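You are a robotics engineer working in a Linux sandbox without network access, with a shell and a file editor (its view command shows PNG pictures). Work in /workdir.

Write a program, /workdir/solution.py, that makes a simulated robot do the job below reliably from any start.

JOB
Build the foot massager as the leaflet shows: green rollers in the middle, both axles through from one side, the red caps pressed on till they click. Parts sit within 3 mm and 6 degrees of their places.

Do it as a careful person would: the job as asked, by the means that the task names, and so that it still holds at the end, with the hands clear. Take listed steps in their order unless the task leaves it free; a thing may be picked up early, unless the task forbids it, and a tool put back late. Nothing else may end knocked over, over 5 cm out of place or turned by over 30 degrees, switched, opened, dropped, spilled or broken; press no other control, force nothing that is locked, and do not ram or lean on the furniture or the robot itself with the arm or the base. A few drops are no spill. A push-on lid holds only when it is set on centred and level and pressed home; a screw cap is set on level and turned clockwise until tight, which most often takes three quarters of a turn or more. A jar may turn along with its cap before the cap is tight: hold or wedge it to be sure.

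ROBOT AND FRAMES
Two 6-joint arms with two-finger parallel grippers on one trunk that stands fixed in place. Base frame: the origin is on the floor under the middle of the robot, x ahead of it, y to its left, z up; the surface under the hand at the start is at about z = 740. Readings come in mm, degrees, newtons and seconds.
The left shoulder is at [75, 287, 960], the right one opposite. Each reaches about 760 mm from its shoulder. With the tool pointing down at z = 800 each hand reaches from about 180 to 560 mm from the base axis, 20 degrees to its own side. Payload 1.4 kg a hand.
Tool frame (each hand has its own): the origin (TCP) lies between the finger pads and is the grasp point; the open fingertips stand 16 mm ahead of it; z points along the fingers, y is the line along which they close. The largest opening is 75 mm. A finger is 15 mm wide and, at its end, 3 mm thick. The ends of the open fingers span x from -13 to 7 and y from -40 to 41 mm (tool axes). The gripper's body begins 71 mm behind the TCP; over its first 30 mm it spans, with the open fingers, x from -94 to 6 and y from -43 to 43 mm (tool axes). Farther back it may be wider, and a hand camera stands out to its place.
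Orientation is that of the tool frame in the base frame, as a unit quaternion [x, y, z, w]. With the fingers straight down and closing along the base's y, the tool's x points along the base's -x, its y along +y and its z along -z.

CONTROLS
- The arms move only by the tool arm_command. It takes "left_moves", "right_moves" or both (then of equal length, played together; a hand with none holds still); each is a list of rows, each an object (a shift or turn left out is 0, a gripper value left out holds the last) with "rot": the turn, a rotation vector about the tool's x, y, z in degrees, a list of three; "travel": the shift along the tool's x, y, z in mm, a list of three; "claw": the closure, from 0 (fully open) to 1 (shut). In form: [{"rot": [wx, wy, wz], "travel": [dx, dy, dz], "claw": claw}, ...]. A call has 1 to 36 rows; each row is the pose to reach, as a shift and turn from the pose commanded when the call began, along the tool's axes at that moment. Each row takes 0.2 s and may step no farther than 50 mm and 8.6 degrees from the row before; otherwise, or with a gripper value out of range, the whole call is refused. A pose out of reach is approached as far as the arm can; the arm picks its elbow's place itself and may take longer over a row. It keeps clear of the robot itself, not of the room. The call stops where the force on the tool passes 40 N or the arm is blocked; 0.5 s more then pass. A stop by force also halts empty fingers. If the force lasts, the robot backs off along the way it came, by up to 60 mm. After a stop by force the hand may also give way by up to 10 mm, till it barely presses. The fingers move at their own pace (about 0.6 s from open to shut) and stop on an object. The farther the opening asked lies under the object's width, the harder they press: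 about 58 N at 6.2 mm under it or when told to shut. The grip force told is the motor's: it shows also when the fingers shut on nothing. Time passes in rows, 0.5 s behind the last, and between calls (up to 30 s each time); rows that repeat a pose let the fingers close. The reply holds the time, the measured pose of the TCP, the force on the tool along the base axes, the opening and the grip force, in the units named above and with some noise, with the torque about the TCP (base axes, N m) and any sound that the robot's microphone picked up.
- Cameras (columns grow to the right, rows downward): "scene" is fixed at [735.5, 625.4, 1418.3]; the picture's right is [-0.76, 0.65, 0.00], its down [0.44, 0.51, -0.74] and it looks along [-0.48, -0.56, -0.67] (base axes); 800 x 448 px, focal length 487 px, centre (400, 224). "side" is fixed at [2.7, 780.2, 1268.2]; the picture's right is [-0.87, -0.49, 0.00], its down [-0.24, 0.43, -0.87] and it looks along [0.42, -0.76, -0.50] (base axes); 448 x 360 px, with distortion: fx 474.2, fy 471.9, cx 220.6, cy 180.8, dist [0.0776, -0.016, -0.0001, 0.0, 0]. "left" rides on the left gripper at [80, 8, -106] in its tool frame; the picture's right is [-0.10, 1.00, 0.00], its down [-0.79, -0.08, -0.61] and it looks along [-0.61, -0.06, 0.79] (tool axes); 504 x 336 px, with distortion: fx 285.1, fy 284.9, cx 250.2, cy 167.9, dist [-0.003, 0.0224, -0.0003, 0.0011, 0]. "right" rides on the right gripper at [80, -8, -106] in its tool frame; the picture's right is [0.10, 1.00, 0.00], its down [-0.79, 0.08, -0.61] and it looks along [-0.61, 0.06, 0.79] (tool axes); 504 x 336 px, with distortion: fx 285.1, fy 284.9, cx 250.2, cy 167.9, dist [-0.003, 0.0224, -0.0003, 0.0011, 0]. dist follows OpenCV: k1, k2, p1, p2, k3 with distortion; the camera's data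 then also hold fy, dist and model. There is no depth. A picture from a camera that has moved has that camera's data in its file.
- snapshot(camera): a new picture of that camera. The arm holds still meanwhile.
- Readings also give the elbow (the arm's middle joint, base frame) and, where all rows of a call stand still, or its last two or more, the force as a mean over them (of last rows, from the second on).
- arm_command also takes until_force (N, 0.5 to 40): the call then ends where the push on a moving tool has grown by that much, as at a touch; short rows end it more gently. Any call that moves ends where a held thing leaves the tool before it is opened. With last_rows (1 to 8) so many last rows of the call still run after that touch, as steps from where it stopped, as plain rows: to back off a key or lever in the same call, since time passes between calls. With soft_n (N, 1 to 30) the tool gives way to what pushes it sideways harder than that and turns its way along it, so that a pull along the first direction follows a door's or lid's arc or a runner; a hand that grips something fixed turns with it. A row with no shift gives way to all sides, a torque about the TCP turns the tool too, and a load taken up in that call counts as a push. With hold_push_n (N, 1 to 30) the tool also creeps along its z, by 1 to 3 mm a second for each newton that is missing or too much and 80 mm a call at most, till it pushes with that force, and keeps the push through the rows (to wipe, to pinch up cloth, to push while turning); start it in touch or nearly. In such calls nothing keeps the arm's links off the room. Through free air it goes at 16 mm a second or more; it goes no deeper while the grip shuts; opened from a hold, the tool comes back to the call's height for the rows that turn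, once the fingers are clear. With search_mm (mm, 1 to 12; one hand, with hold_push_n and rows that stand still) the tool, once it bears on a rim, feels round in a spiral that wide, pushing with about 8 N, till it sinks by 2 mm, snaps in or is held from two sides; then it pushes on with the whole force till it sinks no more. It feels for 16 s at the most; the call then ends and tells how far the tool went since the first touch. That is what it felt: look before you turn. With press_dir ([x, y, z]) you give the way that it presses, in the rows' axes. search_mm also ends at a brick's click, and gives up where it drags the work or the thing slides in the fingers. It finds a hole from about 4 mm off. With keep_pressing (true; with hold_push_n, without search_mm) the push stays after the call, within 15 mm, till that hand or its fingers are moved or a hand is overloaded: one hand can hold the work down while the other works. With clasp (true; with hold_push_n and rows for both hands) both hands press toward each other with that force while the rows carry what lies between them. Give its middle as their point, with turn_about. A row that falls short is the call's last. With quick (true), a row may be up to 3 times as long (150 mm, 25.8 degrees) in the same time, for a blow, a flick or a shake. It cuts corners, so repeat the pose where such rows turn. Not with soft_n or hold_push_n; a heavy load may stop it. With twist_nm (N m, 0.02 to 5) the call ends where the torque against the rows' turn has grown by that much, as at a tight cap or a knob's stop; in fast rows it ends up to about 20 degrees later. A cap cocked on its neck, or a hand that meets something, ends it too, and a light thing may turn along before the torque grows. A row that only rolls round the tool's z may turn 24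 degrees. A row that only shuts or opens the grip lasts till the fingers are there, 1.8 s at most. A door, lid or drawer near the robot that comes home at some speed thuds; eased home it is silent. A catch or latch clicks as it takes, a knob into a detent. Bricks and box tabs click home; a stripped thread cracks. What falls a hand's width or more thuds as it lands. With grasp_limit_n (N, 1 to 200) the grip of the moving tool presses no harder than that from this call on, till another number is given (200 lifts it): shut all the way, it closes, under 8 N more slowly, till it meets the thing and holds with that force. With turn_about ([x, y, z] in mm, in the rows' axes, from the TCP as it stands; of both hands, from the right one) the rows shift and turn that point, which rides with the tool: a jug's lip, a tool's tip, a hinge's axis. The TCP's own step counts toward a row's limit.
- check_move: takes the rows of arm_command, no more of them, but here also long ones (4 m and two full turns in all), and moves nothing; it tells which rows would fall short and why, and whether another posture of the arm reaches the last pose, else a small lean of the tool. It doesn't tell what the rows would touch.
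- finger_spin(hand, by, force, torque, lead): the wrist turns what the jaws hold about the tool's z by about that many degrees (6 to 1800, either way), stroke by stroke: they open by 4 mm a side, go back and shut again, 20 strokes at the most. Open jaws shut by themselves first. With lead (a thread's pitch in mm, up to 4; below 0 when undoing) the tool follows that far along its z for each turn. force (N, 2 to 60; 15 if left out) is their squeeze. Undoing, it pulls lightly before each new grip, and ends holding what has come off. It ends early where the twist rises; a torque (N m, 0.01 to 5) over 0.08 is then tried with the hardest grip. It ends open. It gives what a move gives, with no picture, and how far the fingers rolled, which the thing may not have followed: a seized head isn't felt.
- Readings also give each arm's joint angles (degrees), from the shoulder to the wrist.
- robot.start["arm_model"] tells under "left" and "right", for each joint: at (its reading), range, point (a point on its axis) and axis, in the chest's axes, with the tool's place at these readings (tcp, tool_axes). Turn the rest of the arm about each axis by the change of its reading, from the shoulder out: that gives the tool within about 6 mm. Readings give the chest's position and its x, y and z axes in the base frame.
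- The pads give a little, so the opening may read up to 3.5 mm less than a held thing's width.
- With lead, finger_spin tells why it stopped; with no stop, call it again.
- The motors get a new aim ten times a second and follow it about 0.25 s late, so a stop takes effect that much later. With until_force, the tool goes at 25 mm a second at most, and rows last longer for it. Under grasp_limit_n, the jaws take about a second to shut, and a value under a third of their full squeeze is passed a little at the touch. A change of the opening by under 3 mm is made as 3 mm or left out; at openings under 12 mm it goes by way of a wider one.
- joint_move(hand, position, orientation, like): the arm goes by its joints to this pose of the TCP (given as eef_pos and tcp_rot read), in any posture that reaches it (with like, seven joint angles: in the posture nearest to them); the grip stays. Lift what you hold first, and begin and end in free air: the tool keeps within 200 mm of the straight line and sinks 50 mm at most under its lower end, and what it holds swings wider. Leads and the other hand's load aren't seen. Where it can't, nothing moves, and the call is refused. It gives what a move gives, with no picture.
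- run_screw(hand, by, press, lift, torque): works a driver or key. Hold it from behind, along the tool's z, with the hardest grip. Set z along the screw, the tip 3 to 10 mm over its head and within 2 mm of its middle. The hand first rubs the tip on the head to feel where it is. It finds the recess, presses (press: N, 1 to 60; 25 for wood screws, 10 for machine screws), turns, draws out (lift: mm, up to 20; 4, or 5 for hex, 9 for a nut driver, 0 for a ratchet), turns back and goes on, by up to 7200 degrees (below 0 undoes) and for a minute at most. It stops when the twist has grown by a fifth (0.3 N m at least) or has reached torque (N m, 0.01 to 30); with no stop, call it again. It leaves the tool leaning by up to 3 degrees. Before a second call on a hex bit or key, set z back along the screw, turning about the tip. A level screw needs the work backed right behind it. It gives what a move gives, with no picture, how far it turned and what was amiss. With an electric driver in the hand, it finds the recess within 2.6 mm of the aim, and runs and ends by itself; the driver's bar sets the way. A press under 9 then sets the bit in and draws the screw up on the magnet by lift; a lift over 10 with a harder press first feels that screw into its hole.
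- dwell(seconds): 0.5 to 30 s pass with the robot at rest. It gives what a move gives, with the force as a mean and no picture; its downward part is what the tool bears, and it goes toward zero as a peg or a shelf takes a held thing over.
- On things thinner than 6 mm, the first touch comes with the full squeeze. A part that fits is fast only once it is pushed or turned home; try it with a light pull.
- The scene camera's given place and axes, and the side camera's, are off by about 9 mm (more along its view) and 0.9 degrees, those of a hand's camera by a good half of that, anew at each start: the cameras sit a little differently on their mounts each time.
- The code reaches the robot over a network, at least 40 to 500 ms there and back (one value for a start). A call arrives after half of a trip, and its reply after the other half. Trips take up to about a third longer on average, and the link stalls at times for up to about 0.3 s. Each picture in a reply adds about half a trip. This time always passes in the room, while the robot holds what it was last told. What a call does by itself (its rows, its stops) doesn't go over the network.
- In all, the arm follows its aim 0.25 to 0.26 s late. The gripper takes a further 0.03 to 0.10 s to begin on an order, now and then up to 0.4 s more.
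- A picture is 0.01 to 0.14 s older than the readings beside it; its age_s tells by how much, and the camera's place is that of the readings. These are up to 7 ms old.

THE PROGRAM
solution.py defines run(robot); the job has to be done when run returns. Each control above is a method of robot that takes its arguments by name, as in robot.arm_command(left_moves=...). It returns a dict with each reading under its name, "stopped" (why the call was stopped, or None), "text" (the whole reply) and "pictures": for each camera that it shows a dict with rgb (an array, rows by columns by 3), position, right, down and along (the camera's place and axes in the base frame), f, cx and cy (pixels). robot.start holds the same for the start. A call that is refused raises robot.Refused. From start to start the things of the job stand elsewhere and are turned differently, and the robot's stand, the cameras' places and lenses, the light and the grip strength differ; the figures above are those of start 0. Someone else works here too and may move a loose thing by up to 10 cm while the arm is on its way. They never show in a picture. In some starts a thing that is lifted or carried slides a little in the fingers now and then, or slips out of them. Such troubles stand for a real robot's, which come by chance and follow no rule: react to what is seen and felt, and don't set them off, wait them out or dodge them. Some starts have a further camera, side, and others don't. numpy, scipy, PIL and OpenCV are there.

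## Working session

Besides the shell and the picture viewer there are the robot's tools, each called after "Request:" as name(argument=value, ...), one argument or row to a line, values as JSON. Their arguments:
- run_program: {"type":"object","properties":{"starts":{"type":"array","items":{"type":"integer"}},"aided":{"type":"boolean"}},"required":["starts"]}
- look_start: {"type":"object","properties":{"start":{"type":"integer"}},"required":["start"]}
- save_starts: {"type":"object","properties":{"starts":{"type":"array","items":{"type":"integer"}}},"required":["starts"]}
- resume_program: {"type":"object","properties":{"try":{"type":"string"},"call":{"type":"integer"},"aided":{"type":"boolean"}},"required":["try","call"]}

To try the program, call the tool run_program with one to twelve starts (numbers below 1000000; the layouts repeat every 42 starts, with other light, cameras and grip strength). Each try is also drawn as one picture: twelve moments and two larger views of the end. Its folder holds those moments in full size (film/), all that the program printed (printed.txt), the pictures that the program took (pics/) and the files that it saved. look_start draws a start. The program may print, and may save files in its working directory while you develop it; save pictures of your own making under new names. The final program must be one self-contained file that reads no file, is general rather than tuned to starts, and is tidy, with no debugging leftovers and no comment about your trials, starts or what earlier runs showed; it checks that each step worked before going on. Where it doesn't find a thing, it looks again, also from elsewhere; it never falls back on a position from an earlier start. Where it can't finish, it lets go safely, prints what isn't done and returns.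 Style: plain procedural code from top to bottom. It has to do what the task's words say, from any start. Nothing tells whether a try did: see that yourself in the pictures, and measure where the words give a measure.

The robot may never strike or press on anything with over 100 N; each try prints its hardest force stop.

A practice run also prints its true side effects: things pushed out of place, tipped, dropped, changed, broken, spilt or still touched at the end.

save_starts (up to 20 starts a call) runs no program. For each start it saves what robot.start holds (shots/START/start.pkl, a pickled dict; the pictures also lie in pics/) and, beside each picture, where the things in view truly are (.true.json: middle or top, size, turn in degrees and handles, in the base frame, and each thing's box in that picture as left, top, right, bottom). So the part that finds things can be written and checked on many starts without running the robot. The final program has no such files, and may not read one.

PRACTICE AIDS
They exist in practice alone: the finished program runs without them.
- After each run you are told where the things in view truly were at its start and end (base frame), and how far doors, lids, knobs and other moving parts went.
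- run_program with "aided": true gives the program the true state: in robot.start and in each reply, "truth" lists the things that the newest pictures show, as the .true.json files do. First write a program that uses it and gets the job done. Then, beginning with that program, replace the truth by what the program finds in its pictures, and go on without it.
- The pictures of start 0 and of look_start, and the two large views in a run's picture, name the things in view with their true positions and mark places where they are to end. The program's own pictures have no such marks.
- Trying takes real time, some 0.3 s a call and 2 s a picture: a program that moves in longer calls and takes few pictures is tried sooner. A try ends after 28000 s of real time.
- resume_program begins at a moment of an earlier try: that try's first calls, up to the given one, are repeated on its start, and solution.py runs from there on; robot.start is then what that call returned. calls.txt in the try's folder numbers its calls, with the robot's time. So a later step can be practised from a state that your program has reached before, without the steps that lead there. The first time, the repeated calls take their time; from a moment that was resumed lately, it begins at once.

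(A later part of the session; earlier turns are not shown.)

```bash
cd /workdir && cat src/a_geom.py src/b_shapes.py
```

```text
"""Assemble the foot massager with two soft arms, guided by the hand cameras.

Lengths are in mm and angles in degrees. Poses are 4x4 matrices in the base frame, and
every part has its axis along its own x.
"""
import itertools
import re

import cv2
import numpy as np
from numpy.linalg import inv, norm
from scipy import ndimage
from scipy.spatial import ConvexHull, cKDTree
from scipy.spatial.transform import Rotation

HANDS = ("left", "right")
SIDE = {"left": 1, "right": -1}
OTHER = {"left": "right", "right": "left"}
JOINTS = [0, 1, 3, 4, 5, 6]
RAD = np.pi / 180

arms = {}       # per hand: model, readings, commanded pose and calibration
world = {}      # the robot and what is known of the table and the things on it


class Mishap(Exception):
    """A step went wrong."""


# ---------------------------------------------------------------- poses

def pose(rotation=np.eye(3), position=(0, 0, 0)):
    m = np.eye(4)
    m[:3, :3] = rotation
    m[:3, 3] = position
    return m


def shift(x=0.0, y=0.0, z=0.0):
    return pose(position=(x, y, z))


def turn(x=0.0, y=0.0, z=0.0):
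    return pose(cv2.Rodrigues(np.array([x, y, z], float) * RAD)[0])


def to_pose(step):
    """Pose from a shift and a rotation vector."""
    return pose(turn(*step[3:])[:3, :3], step[:3])


def to_step(m):
    return np.r_[m[:3, 3], Rotation.from_matrix(m[:3, :3]).as_rotvec(degrees=True)]


def apply(m, points):
    return np.asarray(points, float) @ m[:3, :3].T + m[:3, 3]


def flat(x, y, z, yaw):
    return shift(x, y, z) @ turn(z=yaw)


def yaw_of(m):
    return np.arctan2(m[1, 0], m[0, 0]) / RAD


def wrap(angle, period=360):
    return (angle + period / 2) % period - period / 2


def between(a, b, share):
    step = to_step(inv(a) @ b)
    return a @ to_pose(step * share)


def gap_between(a, b):
    """Distance and angle from one pose to another."""
    step = to_step(inv(a) @ b)
    return norm(step[:3]), norm(step[3:])


def level(m):
    """The pose turned about its own x until its y is horizontal and its z points up."""
    across = np.cross((0, 0, 1), m[:3, 0])
    if norm(across) < 0.1:
        return m
    across /= norm(across)
    return pose(np.column_stack([m[:3, 0], across, np.cross(m[:3, 0], across)]), m[:3, 3])


def downward(heading=0.0, pitch=0.0, lean=0.0):
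    """Fingers down, camera looking along heading; pitch tips the fingers that way."""
    return turn(z=heading) @ turn(x=lean) @ turn(y=-pitch) @ turn(y=180)


# ---------------------------------------------------------------- kinematics

BACKLASH = 0.16     # of the first joint, either way


def cross_matrix(v):
    return np.array([[0, -v[2], v[1]], [v[2], 0, -v[0]], [-v[1], v[0], 0]])


def set_up_arm(hand, start):
    model = start["arm_model"][hand]
    chest = np.array(start["chest position"], float)
    axes = np.array(model["axis"], float)[JOINTS]
    axes /= norm(axes, axis=1, keepdims=True)
    points = np.array(model["point"], float)[JOINTS] + chest
    twists = np.zeros((6, 4, 4))
    for twist, axis, point in zip(twists, axes, points):
        twist[:3, :3] = cross_matrix(axis)
        twist[:3, 3] = np.cross(point, axis)
    home = pose(Rotation.from_matrix(np.array(model["tool_axes"]).T).as_matrix(),
                np.array(model["tcp"]) + chest)
    arms[hand] = dict(axes=axes, points=points, twists=twists, squares=twists @ twists, home=home,
                      at=np.array(model["at"], float)[JOINTS],
                      limits=np.array(model["range"], float)[JOINTS],
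                      mount=inv(home) @ given_camera(start["pictures"][hand]), command=home,
                      zero=np.zeros(6), mount_error=np.zeros(6), base_error=np.zeros(6), base=np.eye(4),
                      droop=np.zeros(6), play=np.zeros(6), claw=0.0, held=None, parked=False)
    arms[hand].update(q=arms[hand]["at"].copy(), aim=arms[hand]["at"].copy())


def given_camera(picture):
    axes = np.array([picture["right"], picture["down"], picture["along"]], float).T
    return pose(Rotation.from_matrix(axes).as_matrix(), picture["position"])


def chain(hand, q, base=np.eye(4)):
    """Tool pose at the joint angles q, with each joint's axis and a point on it."""
    arm = arms[hand]
    angle = ((q - arm["at"]) * RAD)[:, None, None]
    links = np.eye(4) + np.sin(angle) * arm["twists"] + (1 - np.cos(angle)) * arm["squares"]
    links[0] = base @ links[0]
    for i in range(1, 6):
        links[i] = links[i - 1] @ links[i]
    axes = np.einsum("nij,nj->ni", links[:, :3, :3], arm["axes"])
    points = np.einsum("nij,nj->ni", links[:, :3, :3], arm["points"]) + links[:, :3, 3]
    return links[5] @ arm["home"], axes, points


def forward(hand, q):
    return chain(hand, q)[0]


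def jacobian(axes, points, at):
    """Shift of the point `at` and turn, per degree of each joint."""
    return np.vstack([np.cross(axes, at - points).T * RAD, axes.T])


def inverse(hand, goal, seed):
    """Joint angles near seed that give the pose, or None."""
    q = np.array(seed, float)
    for _ in range(25):
        now, axes, points = chain(hand, q)
        error = np.r_[goal[:3, 3] - now[:3, 3],
                      cv2.Rodrigues(goal[:3, :3] @ now[:3, :3].T)[0].ravel() / RAD]
        if abs(error).max() < 0.01:
            return q
        step = np.linalg.lstsq(jacobian(axes, points, now[:3, 3]), error, rcond=1e-5)[0]
        q += step / max(1, abs(step).max() / 25)
    return None


def joints_for(hand, goal, seed=None):
    """Joint readings at which the tool truly has this pose, or None if out of reach."""
    arm = arms[hand]
    goal = inv(arm["base"]) @ goal
    if seed is None:
        way = goal[:3, 3] - arm["points"][0]
        swing = np.arctan2(way[1], way[0]) / RAD
        heading = np.arctan2(-goal[0, 1], goal[1, 1]) / RAD
        seed = np.array([swing * arm["axes"][0, 2], 35, 90, 55, 90,
                         wrap(heading - swing) * np.sign(arm["axes"][5, 2])])
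    q = inverse(hand, goal, seed + arm["zero"])
    if q is None or joint_room(hand, q - arm["zero"]) < 2.5:
        return None
    return q - arm["zero"]


def joint_room(hand, q):
    """Degrees to the nearest joint stop or to a stretched elbow."""
    limits = arms[hand]["limits"]
    return min((q - limits[:, 0]).min(), (limits[:, 1] - q).min(), q[2] - 40)


def tool(hand, q=None):
    """Where the tool truly is."""
    arm = arms[hand]
    return arm["base"] @ forward(hand, (arm["q"] if q is None else q) + arm["zero"])


def mount(hand):
    return arms[hand]["mount"] @ to_pose(arms[hand]["mount_error"])


def note(reply):
    """Keep the readings of a reply."""
    for hand in HANDS:
        arm = arms[hand]
        q = np.array(reply[hand + "_joint angles"], float)[JOINTS]
        now, axes, points = chain(hand, q)
        q += np.linalg.pinv(jacobian(axes, points, now[:3, 3])[:3]) @ (reply[hand + "_eef_pos"] - now[:3, 3])
        arm["play"][0] = np.clip(arm["q"][0] - q[0], -BACKLASH, BACKLASH)
        arm["q"] = q + arm["play"]
        arm["gap"] = reply[hand + "_finger_gap"]
    for heard in re.findall("heard:.*", reply.get("text", "")):
        world["sounds"] += re.findall("snap|click|pop", heard)
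    return reply


# ---------------------------------------------------------------- shapes

DARK, TABLE, GREY, WOOD, BROWN, RED, GREEN = range(7)

TABLE_Z = 740.0
CHEEK_IN, CHEEK_OUT, CHEEK_TOP = 62.0, 76.0, 54.0    # the frame, from its middle on the table
ROW, BORE = 33.0, 35.0                               # where the axles lie, sideways and upward
ROLLER_RADIUS, ROLLER_LENGTH = 22.0, 39.0
KNOB = 11.0                                          # radius of a cap and of an axle's head
CAP_LENGTH = 21.0
HEAD_LENGTH, SHAFT_LENGTH = 20.0, 168.0              # an axle's origin is under its head


def solid(points):
    """A convex body as its corners and its face planes."""
    hull = ConvexHull(np.array(points, float))
    return hull.points[hull.vertices], np.unique(hull.equations.round(4), axis=0)


def box(xs, ys, zs):
    return solid(list(itertools.product(xs, ys, zs)))


def lathe(*profile):
    """A convex body turned about x from pairs of x and radius."""
    angles = np.arange(0, 360, 15) * RAD
    return solid([(x, r * np.cos(a), r * np.sin(a)) for x, r in profile for a in angles])


def cheek(side):
    profile = ((68.6, 3.0), (68.6, 39.8), (65.1, 47.9), (55.7, 52.7))
    ball = [1.3 * np.array(way) / norm(way) for way in itertools.product((-1, 0, 1), repeat=3) if any(way)]
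    return solid([np.array([side * x, s * y, z]) + way for x in (CHEEK_IN + 1.3, CHEEK_OUT - 1.3)
                  for y, z in profile for s in (1, -1) for way in ball])


def make_shape(solids, inside, outside, rough):
    """Convex bodies with the colours within and around them and the scatter of their edges in pixels."""
    return dict(solids=solids, inside=inside, outside=outside, rough=rough)


FLOOR = box((-CHEEK_IN, CHEEK_IN), (-68.2, 68.2), (3.8, 7.4))
SLATS = solid([(x, s * y, z) for x in (-CHEEK_IN, CHEEK_IN) for s in (1, -1) for y, z in ((52, 21.4), (55, 17))])
FRAME = make_shape([cheek(1), cheek(-1), FLOOR, SLATS], [WOOD], [TABLE], 0.4)
CHEEKS = dict(FRAME, solids=FRAME["solids"][:2])

FINGER_WAIST = [(5.4, 7.5, -11.5), (5.4, 1.2, -11.5), (-42.2, 1.7, -24.5)]
FINGER = [solid(FINGER_WAIST + [(-7.0, -0.2, 14.2), (4.2, 0.3, 16.5), (5.2, 2.7, 16.0)]),
          solid(FINGER_WAIST + [(5.7, 22.2, -47.3), (7, 24, -67), (5.5, 2.5, -67), (-80, 4, -67)])]
PALM = make_shape([box((-94, 7), (-62, 62), (-130, -63))], [], [], 0)

SHAPES = {
    "brown": make_shape([lathe((-19.4, 19), (-16, 20.6), (16, 20.6), (19.4, 19))],
                        [BROWN], [TABLE, GREY, WOOD, RED, GREEN], 1.2),
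    "green": make_shape([lathe((-19.4, 19.8), (-15, 20.5), (15, 20.5), (19.4, 19.8))],
                        [GREEN], [TABLE, GREY, WOOD, BROWN, RED], 1.0),
    "cap": make_shape([lathe((-10.2, 8.2), (-7.7, 10.7), (10.2, 10.7))], [RED], [TABLE, GREY, WOOD, BROWN, GREEN], 0.5),
    "axle": make_shape([lathe((-HEAD_LENGTH, 8.2), (-17.5, 10.7), (0, 10.7)),
                        lathe((0, 3.4), (SHAFT_LENGTH - 7, 3.4), (SHAFT_LENGTH, 1.3))],
                       [GREY, DARK], [TABLE, WOOD, BROWN, RED, GREEN], 0.9)}


def fingers(gap):
    """Both fingers at an opening, in the tool's frame."""
    solids = [solid((corners + [0, gap / 2, 0]) * [1, s, 1]) for corners, _ in FINGER for s in (1, -1)]
    return make_shape(solids, [GREY, DARK], [TABLE, WOOD, BROWN, RED, GREEN], 0.4)


def hand_points(gap):
    """Points on the fingers, the palm and the camera, in the tool's frame."""
    points = []
    for z in (16, 12, 6, 0, -7, -14, -22, -32, -44, -56):
        slant = np.interp(z, [-67, -24.5, 14.2, 16], [-80, -42, -7, -3])
        thick = np.interp(z, [-67, -47, -11.5, 16], [24, 22, 7.5, 3])
        points += [(x, s * (gap / 2 + y), z) for x in np.linspace(slant, 5.5, 5) for y in (0, thick) for s in (1, -1)]
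    points += itertools.product((-94, -44, 7), (-62, 0, 62), (-63, -130))
    points += itertools.product((65, 108), (-32, 32), (-135, -90))
    return np.array(points, float)
```

```bash
cd /workdir && cat src/c_vision.py src/d_calibration.py
```

```text
# ---------------------------------------------------------------- pictures

def prepare(hand, given):
    """Balance a picture on the blue of the table and sort its pixels by colour."""
    arm = arms[hand]
    rgb = np.asarray(given["rgb"], np.float32)
    smooth = cv2.GaussianBlur(rgb, (0, 0), 0.9) + 2
    red, blue = np.log(smooth[..., 0] / smooth[..., 1]), np.log(smooth[..., 2] / smooth[..., 1])
    lit = smooth[..., 1] > 45
    if "cast" in arm:
        table = lit & (np.hypot(red - arm["cast"][0], blue - arm["cast"][1]) < 0.08)
    else:
        table = lit & (blue - red > np.percentile((blue - red)[lit], 96) - 0.1)
    if "cast" not in arm or table.mean() > 0.15:
        found = np.array([np.median(red[table]), np.median(blue[table]), np.median(smooth[..., 1][table])])
        arm["cast"] = 0.7 * arm.get("cast", found) + 0.3 * found
    red_cast, blue_cast = arm["cast"][0] + 0.19, arm["cast"][1] - 0.18
    red, blue = red - red_cast, blue - blue_cast
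    label = np.full(red.shape, GREY, np.uint8)
    label[(blue - red > 0.2) & (blue > 0.05)] = TABLE
    label[(red - blue > 0.3) & (red > 0.05)] = WOOD
    label[(red > 0.12 - 0.52 * blue) & (red > 0.24) & (blue < -0.05)] = BROWN
    label[red > 0.58 - 0.25 * blue] = RED
    label[(red < -0.16) & (blue < -0.22)] = GREEN
    label[smooth.max(axis=2) < 18] = DARK
    q = inverse(hand, given_camera(given) @ inv(arm["mount"]), arm["q"])
    return aim(dict(hand=hand, label=label, q=arm["q"] if q is None else q + arm["play"],
                    fingers=fingers(arm["gap"]),
                    rgb=rgb * np.exp([-red_cast, 0, -blue_cast]).astype(np.float32),
                    light=smooth[..., 1] / np.float32(arm["cast"][2]),
                    focus=np.array([given["f"], given.get("fy", given["f"])]),
                    centre=np.array([given["cx"], given["cy"]]), dist=np.array(given.get("dist", np.zeros(5)))))


def aim(view):
    """Work out from the present calibration where a picture was taken."""
    view["tool"] = tool(view["hand"], view["q"])
    view["camera"] = view["tool"] @ mount(view["hand"])
    view["eye"] = inv(view["camera"])
    return view


def mask_gripper(view):
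    """Mark the hand's own fingers, whose glossy faces mirror the table."""
    own = area(view, view["tool"], view["fingers"]) | area(view, view["tool"], PALM)
    view["label"][(cv2.erode(own, np.ones((3, 3), np.uint8)) > 0) & (view["label"] == TABLE)] = GREY
    view["gripper"] = cv2.dilate(own, np.ones((9, 9), np.uint8)) > 0
    return view


def snap(hand):
    return mask_gripper(prepare(hand, world["robot"].snapshot(camera=hand)["pictures"][hand]))


def pixels(view, points):
    points = apply(view["eye"], points)
    depth = np.maximum(points[..., 2], 5.0)
    x, y = points[..., 0] / depth, points[..., 1] / depth
    k1, k2, p1, p2, k3 = view["dist"]
    r = np.minimum(x * x + y * y, 1.5)
    scale = 1 + r * (k1 + r * (k2 + r * k3))
    return np.stack([x * scale + 2 * p1 * x * y + p2 * (r + 2 * x * x),
                     y * scale + p1 * (r + 2 * y * y) + 2 * p2 * x * y], -1) * view["focus"] + view["centre"]


def lookup(image, uv, outside=0):
    """Values of an image at the nearest pixels."""
    column, row = np.round(uv[..., 0]).astype(int), np.round(uv[..., 1]).astype(int)
    inside = (column >= 0) & (column < image.shape[1]) & (row >= 0) & (row < image.shape[0])
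    return np.where(inside, image[row * inside, column * inside], outside)


def area(view, place, shape):
    """The pixels that a shape covers."""
    covered = np.zeros(view["label"].shape, np.uint8)
    for corners, _ in shape["solids"]:
        uv = np.round(np.clip(pixels(view, apply(place, corners)), -9999, 9999)).astype(np.int32)
        cv2.fillConvexPoly(covered, cv2.convexHull(uv), 1)
    return covered


def hidden(view, points, blockers):
    """Which points lie behind one of the posed shapes."""
    behind = np.zeros(len(points), bool)
    for place, shape in blockers:
        origin = apply(inv(place), view["camera"][:3, 3])
        rays = apply(inv(place), points) - origin
        for _, planes in shape["solids"]:
            rate = rays @ planes[:, :3].T + 1e-9
            crossing = (1.2 - planes[:, :3] @ origin - planes[:, 3]) / rate
            behind |= np.where(rate < 0, crossing, 0).max(1) < np.where(rate > 0, crossing, 1).min(1)
    return behind


# ---------------------------------------------------------------- fitting outlines

NUDGES = np.array([to_pose(0.01 * row) for row in np.vstack([np.zeros(6), np.eye(6)])])
VIEW_ERROR = np.diag(np.square([0.7, 0.7, 0.7, 0.15, 0.15, 0.15]))


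def outline(view, place, shape, blockers=()):
    """The visible points of a shape's outline, in its own frame, with their normals in the picture."""
    hulls = []
    for corners, _ in shape["solids"]:
        uv = pixels(view, apply(place, corners))
        order = cv2.convexHull(uv.astype(np.float32), returnPoints=False)[:, 0]
        edge = np.roll(uv[order], -1, 0) - uv[order]
        length = np.maximum(norm(edge, axis=1), 1e-6)
        hulls.append((corners[order], uv[order], length, edge[:, ::-1] * [1, -1] / length[:, None]))
    points, normals = [], []
    for i, (corners, _, length, normal) in enumerate(hulls):
        ends = np.cumsum(length)
        along = np.arange(0, ends[-1], max(3.0, ends[-1] / 400))
        k = np.searchsorted(ends, along)
        share = ((ends[k] - along) / length[k])[:, None]
        point = corners[k] * share + np.roll(corners, -1, 0)[k] * (1 - share)
        beyond = pixels(view, apply(place, point)) + 2 * normal[k]
        keep = np.ones(len(k), bool)
        for j, (_, uv, _, out) in enumerate(hulls):
            if j != i:
                keep &= (beyond @ out.T - (uv * out).sum(1)).max(1) > 1
        points.append(point[keep])
        normals.append(normal[k][keep])
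    points, normals = np.concatenate(points), np.concatenate(normals)
    placed = apply(place, points)
    keep = ~hidden(view, placed, blockers) & (lookup(view["light"], pixels(view, placed)) > 0)
    return points[keep], normals[keep]


def find_edges(view, uv, normals, shape, reach):
    """Along each normal, the offset of the nearest change from an inside to an outside colour."""
    steps = np.arange(-reach - 4, reach + 4.1, 0.5)
    lines = (uv[:, None] + steps[:, None] * normals[:, None]).astype(np.float32)
    label = lookup(view["label"], lines, 255)
    count = len(steps) - 16
    within, without = np.isin(label, shape["inside"]), np.isin(label, shape["outside"])
    votes = np.minimum(sum(within[:, i:i + count].astype(int) for i in range(1, 6)),
                       sum(without[:, i:i + count].astype(int) for i in range(11, 16)))
    sharp = sum(within[:, i:i + count].astype(int) + without[:, 16 - i:16 - i + count] for i in range(1, 8))
    score = np.where(votes >= 4, sharp - 4 * abs(steps[8:-8]) / reach, -9)
    best = score.argmax(1)
    rows = np.arange(len(uv))
    colour = cv2.remap(view["rgb"], lines[..., 0], lines[..., 1], cv2.INTER_LINEAR)
    window = colour[rows[:, None], best[:, None] + np.arange(2, 15)]
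    window = window - 0.85 * window.mean(2, keepdims=True)
    first, last = window[:, :2].mean(1, keepdims=True), window[:, -2:].mean(1, keepdims=True)
    share = ((window - last) * (first - last)).sum(2) / (((first - last) ** 2).sum(2) + 1e-6)
    offset = steps[best + 3] - 0.25 + 0.5 * np.clip(share[:, 1:-1], -0.2, 1.2).sum(1)
    return np.where(score[rows, best] > -9, offset, np.nan)


def clearance(points, bodies):
    """Roughly the least distance from these points to the posed shapes."""
    least = 50.0
    for place, shape in bodies:
        local = apply(inv(place), points)
        for corners, planes in shape["solids"]:
            near = local[((local > corners.min(0) - least) & (local < corners.max(0) + least)).all(1)]
            least = (near @ planes[:, :3].T + planes[:, 3]).max(1).min(initial=max(least, 0))
            if least <= 0:
                return 0.0
    return least


def gripper_of(view):
    return [(view["tool"], view["fingers"]), (view["tool"], PALM)]


def fit(view, place, shape, spread, reaches, blockers=None):
    """Move a shape until its outline lies on the picture's edges.

    spread says how far it may move along and about its own axes, reaches how many pixels away
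    edges are sought in each round. Gives the pose, the number of outline points that lie on an
    edge, their share beside those that the colours contradict and the pose's information matrix.
    """
    blockers = gripper_of(view) if blockers is None else blockers
    prior, stiff = place, np.diag(1 / np.square(spread))
    for reach in reaches:
        points, normals = outline(view, place, shape, blockers)
        uv = pixels(view, apply(place, points))
        offset = find_edges(view, uv, normals, shape, reach) if len(points) else np.array([])
        seen = ~np.isnan(offset)
        wrong = (np.isin(lookup(view["label"], uv - 3 * normals), shape["outside"])
                 | np.isin(lookup(view["label"], uv + 4 * normals), shape["inside"]))
        if seen.sum() < 6:
            return dict(place=prior, agree=0, share=0.0, information=np.zeros((6, 6)))
        points, normals = points[seen], normals[seen]
        target = (uv[seen] * normals).sum(1) + offset[seen]
        scale = max(shape["rough"], reach / 5)
        for _ in range(4):
            nudged = place @ NUDGES
            now = (pixels(view, points @ nudged[:, :3, :3].transpose(0, 2, 1) + nudged[:, None, :3, 3]) * normals).sum(2)
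            slope, error = (now[1:] - now[0]) / 0.01, target - now[0]
            weight = 1 / (1 + (error / scale) ** 2) / (2.5 * scale) ** 2
            information = (slope * weight) @ slope.T
            pull = slope @ (error * weight) - stiff @ to_step(inv(prior) @ place)
            place = place @ to_pose(np.linalg.solve(information + stiff, pull))
    near = abs(error) < 2 * scale
    wrong[seen] = ~near
    return dict(place=place, agree=near.sum(), share=near.sum() / (near.sum() + wrong.sum()), information=information)


def fuse(place, spread, fits):
    """Join fits that began at the same pose, allowing for an error in each camera's place."""
    stiff = np.diag(1 / np.square(spread))
    total, pull = stiff.copy(), np.zeros(6)
    for found in fits:
        soften = inv(np.eye(6) + found["information"] @ VIEW_ERROR)
        total += soften @ found["information"]
        pull += soften @ (found["information"] + stiff) @ to_step(inv(place) @ found["place"])
    return place @ to_pose(np.linalg.solve(total, pull))


def slide(view, place, shape, reach):
    """Shift a shape, at its height, to where it covers its own colour best. Also gives a score."""
    body = area(view, place, shape)
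    if body.sum() < 20:
        return place, -np.inf
    rim = cv2.dilate(body, np.ones((11, 11), np.uint8)) - body
    x, y, width, height = cv2.boundingRect(body + rim)
    own = (np.isin(view["label"], shape["inside"]) & ~view["gripper"]).astype(np.float32)
    foreign = (np.isin(view["label"], shape["outside"]) & ~view["gripper"]).astype(np.float32)
    score = 0
    for image, stencil in ((0.5 * own - foreign, body), (0.5 * (foreign - own), rim)):
        image = np.pad(image, reach)[y:y + height + 2 * reach, x:x + width + 2 * reach]
        score = score + cv2.matchTemplate(image, stencil[y:y + height, x:x + width].astype(np.float32), cv2.TM_CCORR)
    row, column = np.unravel_index(score.argmax(), score.shape)
    ray = apply(view["eye"], place[:3, 3])
    ray[:2] += (np.array([column, row]) - reach) / view["focus"] * ray[2]
    ray = view["camera"][:3, :3] @ ray
    origin = view["camera"][:3, 3]
    return pose(place[:3, :3], origin + ray * (place[2, 3] - origin[2]) / ray[2]), score.max() / body.sum()


# ---------------------------------------------------------------- calibration

ZERO_SPREAD = np.array([1.0, 1.0, 1.0, 3.0, 3.0, 3.0])
MOUNT_SPREAD = np.array([3.5, 3.5, 6.5, 0.35, 0.35, 0.35])
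BASE_SPREAD = np.array([7.0, 7.0, 3.0, 0.4, 0.5, 0.01])


def sight_fingers(view):
    """Find from the fingers' outline how the camera sits on its hand."""
    arm = arms[view["hand"]]
    found = fit(view, view["tool"], view["fingers"], [5, 5, 5, 0.5, 0.5, 0.5], [30, 20, 12, 8, 5, 3, 3, 2],
                [(view["tool"] @ shift(z=11), PALM)])
    if found["agree"] >= 60:
        arm["mount_error"] = to_step(inv(arm["mount"]) @ inv(found["place"]) @ view["camera"])
        world["sightings"].append(dict(view=view, stand=None, seen=view["eye"] @ found["place"],
                                       information=found["information"]))
    return mask_gripper(aim(view))


def sight_frame(view, found):
    """Keep a fit of the frame for the calibration."""
    soften = inv(np.eye(6) + found["information"] @ VIEW_ERROR)
    world["sightings"].append(dict(view=view, stand=len(world["stands"]) - 1, seen=view["eye"] @ found["place"],
                                   information=soften @ found["information"]))


def on_table(x, y, yaw):
    return flat(x, y, TABLE_Z, yaw)


def calibrate():
    """Solve for each arm's joint zeros, camera mount and base, and for the places where the frame stood."""
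    stands = world["stands"]
    keys = ("zero", "mount_error", "base_error")
    spread = np.r_[np.tile(np.r_[ZERO_SPREAD, MOUNT_SPREAD, BASE_SPREAD], 2), np.full(3 * len(stands), 1e3)]
    for _ in range(4):
        total = np.diag(spread ** -2.0)
        pull = -np.concatenate([arms[hand][key] for hand in HANDS for key in keys] + [np.zeros(3)] * len(stands))
        pull /= spread ** 2
        for sighting in world["sightings"]:
            view, stand = sighting["view"], sighting["stand"]
            arm, first = arms[view["hand"]], 18 * HANDS.index(view["hand"])
            now, axes, points = chain(view["hand"], view["q"] + arm["zero"], arm["base"])
            camera = now @ mount(view["hand"])
            seen = camera @ sighting["seen"]
            slope = np.zeros((6, len(spread)))
            slope[:3, first + 6:first + 9] = camera[:3, :3]
            slope[:, first + 9:first + 12] = jacobian(camera[:3, :3].T, camera[:3, 3], seen[:3, 3])
            if stand is not None:
                slope[:, first:first + 6] = jacobian(axes, points, seen[:3, 3])
                slope[:3, first + 12:first + 15] = np.eye(3)
                slope[:, first + 15:first + 18] = jacobian(np.eye(3), points[0], seen[:3, 3])
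                slope[[0, 1, 5], 36 + 3 * stand + np.arange(3)] = -1
            slope = np.kron(np.eye(2), seen[:3, :3].T) @ slope
            error = to_step(inv(seen) @ (now if stand is None else on_table(*stands[stand])))
            sighting["misfit"] = error @ sighting["information"] @ error
            weight = sighting["information"] / (1 + sighting["misfit"] / 40)
            total += slope.T @ weight @ slope
            pull += slope.T @ weight @ error
        step = np.linalg.solve(total, pull)
        for arm, parts in zip(map(arms.get, HANDS), step[:36].reshape(2, 3, 6)):
            for key, part in zip(keys, parts):
                arm[key] += part
            arm["base"] = shift(*arm["points"][0]) @ to_pose(arm["base_error"]) @ shift(*-arm["points"][0])
        for stand, part in zip(stands, step[36:].reshape(-1, 3)):
            stand += part
    for view in world["views"]:
        aim(view)
    world["frame"] = on_table(*stands[-1])
```

```bash
cd /workdir && cat src/e_motion.py src/f_survey.py
```

```text
# ---------------------------------------------------------------- moving

FRICTION = np.array([0.43, 0.7, 0.5, 0.35, 0.38, 0.38])     # degrees by which a joint trails its command
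STIFFNESS = np.array([1.3, 1.25, 1.25, 0.3, 0.3, 0.3])      # N m for each further degree
CLEAR_HEIGHT = TABLE_Z + 72                                 # above everything but the leaflet
ARM_MARGIN = 25
SLAB_FRONT, SLAB_TOP = 172, 875                             # of the slab that carries the arms


def command(aims, hold=0):
    """Play commanded joint angles, given per hand in lists of one length. False if cut short."""
    tracks = {hand: [arms[hand]["command"]] for hand in aims}
    for angles in zip(*aims.values()):
        legs = {hand: (tracks[hand][-1], forward(hand, q)) for hand, q in zip(aims, angles)}
        count = int(max(max(np.divide(gap_between(*leg), (45, 7))) for leg in legs.values())) + 1
        for hand, leg in legs.items():
            tracks[hand] += [between(*leg, (i + 1) / count) for i in range(count)]
    tracks = {hand: track[1:] + track[-1:] * hold for hand, track in tracks.items()}
    while any(tracks.values()):
        steps = {hand: [to_step(inv(arms[hand]["command"]) @ goal) for goal in track[:36]]
                 for hand, track in tracks.items()}
        count = min(len(list(itertools.takewhile(lambda step: norm(step[3:]) < 120, each))) for each in steps.values())
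        moves = {hand + "_moves": [dict(travel=step[:3].tolist(), rot=step[3:].tolist(), claw=arms[hand]["claw"])
                                   for step in each[:count]] for hand, each in steps.items()}
        reply = note(world["robot"].arm_command(**moves))
        halted = reply["stopped"] or "out of reach" in reply["text"]
        if halted: say("HALT", reply["stopped"], [l for l in reply["text"].split("\n") if "reach" in l])  #D
        for hand in aims:
            arm = arms[hand]
            arm["aim"] = arm["q"] + arm["droop"] if halted else aims[hand][-1]
            arm["command"] = forward(hand, arm["aim"]) if halted else tracks[hand][count - 1]
            tracks[hand] = tracks[hand][count:]
        if halted:
            return False
    return True


def led(hand, path):
    """Commands for a path of joint angles, each joint led by its friction."""
    arm = arms[hand]
    aims, way, passed = [], np.zeros(6), arm["q"].copy()
    for q in path:
        moving = abs(q - passed) > 0.08
        way[moving] = np.sign(q - passed)[moving]
        passed[moving] = q[moving]
        aims.append(q + arm["droop"] + FRICTION * way)
    return aims, way


def follow(hand, path, touching=False):
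    """Go along a path of joint angles, and learn from a free move how far each joint droops."""
    arm = arms[hand]
    aims, way = led(hand, path)
    before = arm["q"]
    done = command({hand: aims}, hold=1)
    if done and not touching:
        short = path[-1] - arm["q"]
        arm["droop"] += 0.3 * np.clip(short, -1.5, 1.5) * (abs(arm["q"] - before) > 1)
    trace(hand, path, aims, way, before, touching)  #D
    return done


def eased(count):
    share = np.arange(1, count + 1) / count
    return share * share * (3 - 2 * share)


def line(hand, q, goal, pace):
    """Joint angles along a straight line from q to a pose, about pace mm apart."""
    start = tool(hand, q)
    path = []
    for share in eased(int(max(np.divide(gap_between(start, goal), (pace, 4.5)))) + 2):
        q = joints_for(hand, between(start, goal, share), q)
        if q is None:
            raise Mishap("a place is out of reach")
        path.append(q)
    return path


def move(hand, goal, pace=10, touching=False):
    return follow(hand, line(hand, arms[hand]["q"], goal, pace), touching)


def focus(points=((0, 0, 0),), loose=(0, 0, 0)):
    """Weights that turn a step of the tool into errors in mm: of these points, but little along `loose`."""
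    slack = (np.eye(3) - 0.75 * np.outer(loose, loose)) / np.sqrt(len(points))
    rows = [slack @ np.hstack([np.eye(3), -cross_matrix(point) * RAD]) for point in points]
    return np.vstack(rows + [0.4 * np.eye(6)[3:]])


def miss(hand, goal, weights=focus()):
    return norm(weights @ to_step(inv(tool(hand)) @ goal))


def nudged(hand, goal, weights=focus()):
    """The command for a pose close by.

    A joint that goes on keeps the lead that it has needed so far. The elbow moves in jerks, so the
    other joints make small corrections without it.
    """
    arm = arms[hand]
    step = line(hand, arm["q"], goal, 50)[-1] - arm["q"]
    if abs(step[2]) < 0.5:
        now, axes, points = chain(hand, arm["q"] + arm["zero"])
        effect = weights @ np.kron(np.eye(2), now[:3, :3].T) @ jacobian(axes, points, now[:3, 3])
        step = np.insert(np.linalg.lstsq(np.delete(effect, 2, 1), effect @ step, rcond=None)[0], 2, 0)
    way = np.sign(step) * (abs(step) > 0.04)
    lead = arm["aim"] - arm["droop"] - arm["q"]
    lead = np.where(way == 0, np.clip(lead, -0.3 * FRICTION, 0.3 * FRICTION),
                    way * np.clip(way * lead, 0.7 * FRICTION, 1.3 * FRICTION + 0.1))
    return arm["q"] + step + arm["droop"] + lead


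def nudge(hand, goal, weights=focus()):
    before = arms[hand]["q"]  #D
    done = command({hand: [nudged(hand, goal, weights)]}, hold=1)
    trace(hand, [joints_for(hand, goal, before)], [arms[hand]["aim"]], np.zeros(6), before, None)  #D
    return done


def settle(hand, goal, tolerance=1.0, weights=focus(), tries=8):
    """Correct what friction has left of a move, and tell whether the hand has come near enough."""
    errors = [miss(hand, goal, weights)]  #D
    for _ in range(tries):
        if miss(hand, goal, weights) < tolerance or not nudge(hand, goal, weights):
            break
        errors += [miss(hand, goal, weights)]  #D
    say("   settle", hand, np.array(errors))  #D
    return miss(hand, goal, weights) < tolerance


def creep(hand, goal, step=8, lag=4, weights=focus()):
    """Go straight to a pose in short, corrected steps. False if something holds the hand up by lag mm."""
    start = tool(hand)
    count = int(gap_between(start, goal)[0] / step) + 1
    for i in range(count):
        place = between(start, goal, (i + 1) / count)
        if not nudge(hand, place, weights) or not settle(hand, place, lag, weights, 2):
            say("creep held up", i, count, tool(hand)[:3, 3] - place[:3, 3])  #D
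            return False
    return True


def set_gap(hand, gap):
    arm = arms[hand]
    arm["claw"] = float(1 - gap / 75)
    note(world["robot"].arm_command(**{hand + "_moves": [dict(claw=arm["claw"])]}))


def swept(hand, gap=75):
    """Points on the hand and on what it holds, in the tool's frame."""
    held = arms[hand]["held"]
    if held is None:
        return hand_points(gap)
    return np.vstack([hand_points(gap)] + [apply(held["grip"], corners[::3]) for corners, _ in held["shape"]["solids"]])


def in_the_open(points):
    """Whether these points keep off the robot's slab and the leaflet."""
    return not ((points[:, 0] < SLAB_FRONT) & (points[:, 2] < SLAB_TOP)).any() and clear_of_leaflet(points)


def aloft(points, height=CLEAR_HEIGHT):
    return points[:, 2].min() >= height and in_the_open(points)


def apart(hand, q, other=None):
    """The distance between the arms with this one at the joint angles q."""
    clouds = []
    for each, angles in ((hand, q), (OTHER[hand], arms[OTHER[hand]]["q"] if other is None else other)):
        now, _, joints = chain(each, angles + arms[each]["zero"], arms[each]["base"])
        bones = np.linspace(joints[2:5], [joints[3], joints[4], apply(now, (0, 0, -100))], 6).reshape(-1, 3)
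        points = apply(now, swept(each))
        clouds.append(np.vstack([np.insert(bones, 3, 35, axis=1), np.insert(points, 3, 0, axis=1)]))
    first, second = clouds[0][:, None], clouds[1]
    return (norm(first[..., :3] - second[:, :3], axis=2) - first[..., 3] - second[:, 3]).min()


def raised(hand, place):
    """The pose above this one at which the hand is clear of the things on the table."""
    return shift(z=max(0.0, CLEAR_HEIGHT + 6 - apply(place, swept(hand))[:, 2].min())) @ place


def swing(hand, start, end):
    """Joint angles from start to end, the shoulder drawn back on the way as far as needed, or None."""
    points = swept(hand)
    shares = eased(int(max(abs(end - start).max() / 5, gap_between(tool(hand, start), tool(hand, end))[0] / 30)) + 2)
    floor = min(CLEAR_HEIGHT, *(apply(tool(hand, q), points)[:, 2].min() for q in (start, end))) - 6
    margin = min(ARM_MARGIN, apart(hand, start) - 5)
    for back in range(0, 41, 5):
        path = [start + (end - start) * share - np.eye(6)[1] * back * np.sin(np.pi * share) for share in shares]
        if all(aloft(apply(tool(hand, q), points), floor) and apart(hand, q) > margin for q in path[1:-1]):
            return path
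    return None


def route(hand, goal):
    """Joint angles that lead up, across and down to a pose, or None."""
    path = [arms[hand]["q"]]
    up, over = raised(hand, tool(hand)), raised(hand, goal)
    if gap_between(up, tool(hand))[0] > 8:
        path += line(hand, path[-1], up, 15)
    end = joints_for(hand, over)
    across = swing(hand, path[-1], end) if end is not None and apart(hand, end) > ARM_MARGIN else None
    if across is None:
        return None
    return path[1:] + across + (line(hand, end, goal, 12) if over[2, 3] > goal[2, 3] else [])


def travel(hand, goal):
    path = route(hand, goal)
    if path is None:
        raise Mishap("there is no free way for the " + hand + " hand")
    arms[hand]["parked"] = False
    if not follow(hand, path):
        raise Mishap("the " + hand + " hand was stopped on its way")


def park(hand):
    """Take a hand out of the other's way, turned as what it holds allows."""
    if arms[hand]["parked"]:
        return
    for x, y, z, heading in ((270, 330, 920, 0), (320, 400, 940, 90), (300, 380, 980, 45), (270, 330, 1000, 0)):
        place = shift(x, SIDE[hand] * y, z) @ downward(SIDE[hand] * heading)
        if in_the_open(apply(place, swept(hand))) and route(hand, place):
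            break
    travel(hand, place)
    arms[hand]["parked"] = True


def bearing(hand, point):
    """The direction from a hand's shoulder to a point."""
    way = np.asarray(point)[:2] - arms[hand]["points"][0, :2]
    return np.arctan2(way[1], way[0]) / RAD


DETOURS = sorted(itertools.product((0, 20, -20, 45, -45), (0, 12, -12, 24, -24, 36), (0, 15, -15, 30, -30),
                                   (1, 0.85, 1.17)),
                 key=lambda d: np.square([d[0] / 15, d[1] / 12, d[2] / 12, (1 - d[3]) * 10]).sum())


def look(hand, target, heading, tilt, distance, off_axis=25, spare=()):
    """A picture of a point, seen at tilt from above toward heading or as nearly so as the arm can.

    The point is seen off_axis degrees from the fingers' direction; under 35 they cannot hide it.
    spare lists joint angles of the other arm for which room is to be left.
    """
    ray = np.array([-np.sin(off_axis * RAD), 0, np.cos(off_axis * RAD)])
    points = swept(hand)
    for swerve, tip, lean, scale in DETOURS:
        place = (shift(*target) @ downward(heading + swerve, tilt + tip - off_axis, lean)
                 @ shift(*-(mount(hand)[:3, 3] + ray * distance * scale)))
        in_front = (place @ mount(hand))[0, 3] > SLAB_FRONT - 25
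        path = route(hand, place) if in_front and aloft(apply(place, points)) else None
        if path and all(apart(hand, path[-1], q) > ARM_MARGIN for q in spare):
            say("   look", hand, swerve, tip, lean, scale)  #D
            travel(hand, place)
            return snap(hand)
    return None


# ---------------------------------------------------------------- the frame's place

def fit_frame(view, place):
    found = fit(view, place, FRAME, [20, 20, 20, 4, 4, 4], [10, 8, 6, 4, 3, 2, 2])
    level = found["place"][2, 2] > np.cos(10 * RAD) and abs(found["place"][2, 3] - TABLE_Z) < 35
    found["score"] = found["agree"] * found["share"] if level and found["agree"] > 45 and found["share"] > 0.68 else 0
    return found


def spot_frame(view):
    """The best fit of the frame anywhere in a picture."""
    wood = seen_from_above(view, TABLE_Z + 30) == WOOD
    density = cv2.blur(wood.astype(np.float32), (27, 27))
    guesses = []
    for x, y in peaks(density, 0.35, 70)[:5]:
        tried = [slide(view, on_table(x, y, yaw), FRAME, 35) for yaw in range(0, 180, 12)]
        guesses += sorted(tried, key=lambda each: -each[1])[:3]
    fits = [fit_frame(view, place) for place, _ in sorted(guesses, key=lambda each: -each[1])[:7]]
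    return max(fits, key=lambda found: found["score"], default=dict(score=0))


def add_stand(place):
    """Begin a new place of the frame, which the sightings from now on refine."""
    if all(sighting["stand"] != len(world["stands"]) - 1 for sighting in world["sightings"]):
        del world["stands"][-1:]
    world["stands"].append(np.array([place[0, 3], place[1, 3], yaw_of(place)]))
    world["frame"] = on_table(*world["stands"][-1])


def take_in_frame(view):
    """Find the frame in a picture, where it was or anywhere else, and calibrate with it.

    The picture's camera is then put where it saw the frame from, for measuring what lies near that.
    """
    expected = world["frame"]
    found = fit_frame(view, expected)
    if found["score"] < 100:
        found = max(found, fit_frame(view, slide(view, expected, FRAME, 50)[0]), key=lambda each: each["score"])
    if not found["score"]:
        found = spot_frame(view)
    if not found["score"]:
        say("frame not in view"); show(view, [(expected, FRAME)], "noframe")  #D
        return False
    if (inv(expected) @ found["place"])[0, 0] < 0:
        flip = np.diag([-1, -1, 1, -1, -1, 1])
        found.update(place=found["place"] @ turn(z=180), information=flip @ found["information"] @ flip)
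    trained = sum(sighting["view"]["hand"] == view["hand"] for sighting in world["sightings"]) > 4
    distance, angle = gap_between(expected, found["place"])
    say("frame seen", view["hand"], found["agree"], found["share"], to_step(inv(expected) @ found["place"]))  #D
    if distance > (9 if trained else 60) or angle > (3 if trained else 12):
        add_stand(found["place"])
    sight_frame(view, found)
    calibrate()
    anchor(view, fit(aim(view), world["frame"], FRAME, [2, 2, 1.5, 0.4, 0.4, 0.5], [6, 4, 3, 2])["place"])
    return True


def anchor(view, seen):
    """Move a picture's camera so that the frame, seen at this pose, comes to its known place."""
    for key in ("tool", "camera"):
        view[key] = world["frame"] @ inv(seen) @ view[key]
    view["eye"] = inv(view["camera"])


def study_frame(hand, count):
    """Look at the frame from all round, which calibrates the arm near it."""
    park(OTHER[hand])
    for i, swerve in enumerate(np.linspace(-95, 95, count)):
        middle = apply(world["frame"], (0, 0, 25))
        view = look(hand, middle, bearing(hand, middle) + swerve, (15, 42)[i % 2], (310, 280)[i % 2])
        if view:
            world["views"].append(view)
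            take_in_frame(view)


# ---------------------------------------------------------------- a map of the table

CELL = 4.0
MAP_CORNER = np.array([100.0, -600.0])
GRID = np.stack(np.meshgrid(np.arange(100, 860, CELL), np.arange(-600, 700, CELL), indexing="ij"), -1)
UNSEEN = 255


def on_map(layer, points, outside=0):
    return lookup(layer, ((np.asarray(points)[..., :2] - MAP_CORNER) / CELL)[..., ::-1], outside)


def seen_from_above(view, height):
    """The picture's colours laid on the map, as if everything were at this height."""
    points = np.dstack([GRID, np.full(GRID.shape[:2], height)])
    label = lookup(np.where(view["gripper"], UNSEEN, view["label"]), pixels(view, points), UNSEEN)
    return np.where(norm(points - view["camera"][:3, 3], axis=2) < 560, label, UNSEEN)


def peaks(layer, least, apart):
    """The places of a map's highest values, the best first."""
    layer, found = layer.copy(), []
    while layer.max() > least and len(found) < 12:
        found.append(GRID[np.unravel_index(layer.argmax(), layer.shape)])
        layer[norm(GRID - found[-1], axis=2) < apart] = least
    return found


def distance_to(cells):
    return ndimage.distance_transform_edt(~cells) * CELL - CELL / 2


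def map_table(doubt):
    """Maps of the distance to the bare table's end, to the tray and rack, and to the leaflet."""
    labels = []
    for view in world["views"]:
        frame = cv2.dilate(area(view, world["frame"], FRAME), np.ones((9, 9), np.uint8)) > 0
        labels.append(seen_from_above(dict(view, gripper=view["gripper"] | frame), TABLE_Z))
    labels = np.array(labels)
    seen = (labels != UNSEEN).sum(0)
    bare = (labels == TABLE).sum(0) > seen / 4
    bare |= (seen == 0) & (norm(GRID - world["frame"][:2, 3], axis=2) < 140)
    bare = ndimage.binary_opening(bare, np.ones((3, 3)))
    paper = cv2.blur(np.isin(labels, (GREY, DARK)).sum(0) / np.maximum(seen, 1) * ~bare, (13, 13)) > 0.5
    paper = ndimage.binary_dilation(paper & (np.cumsum(bare, 0) > 15), iterations=3) & ~bare
    behind = np.cumsum(paper, 0) > 0
    wooden = np.isin(labels, (WOOD, BROWN, RED, GREEN)).sum(0) > seen / 2
    world["room"] = distance_to(~bare | behind)
    world["stock"] = distance_to(ndimage.binary_opening(wooden & ~bare & ~behind, np.ones((2, 2))))
    world["leaflet"] = distance_to(behind) - doubt


def clear_of_leaflet(points):
    """The leaflet leans away from the robot, so there is more room higher up."""
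    if "leaflet" not in world:
        return True
    height = points[:, 2:] - TABLE_Z
    room = on_map(world["leaflet"], points - height * [0.4, 0, 0], 99)
    return bool(((room > 10) | (height[:, 0] > 285)).all())


def survey(hand):
    """Pictures of this hand's half of the table."""
    park(OTHER[hand])
    side = SIDE[hand]
    spots = [(290, 340, 22, 0), (290, 90, 22, 0), (440, 90, 24, 0), (440, 330, 24, 0),
             (590, 330, 40, 0), (590, 90, 40, 0)]
    views = [look(hand, (x, side * y + 50, TABLE_Z), heading, tilt, 350) for x, y, tilt, heading in spots]
    views = [view for view in views if view]
    world["views"] += views
    return views


def find_frame(views):
    found, view = max(((spot_frame(view), view) for view in views), key=lambda each: each[0]["score"])
    say("spotted", found["score"], found.get("place", np.eye(4))[:3, 3])  #D
    if found["score"]:
        add_stand(found["place"])
        sight_frame(view, found)
        calibrate()
    return found["score"] > 0
```

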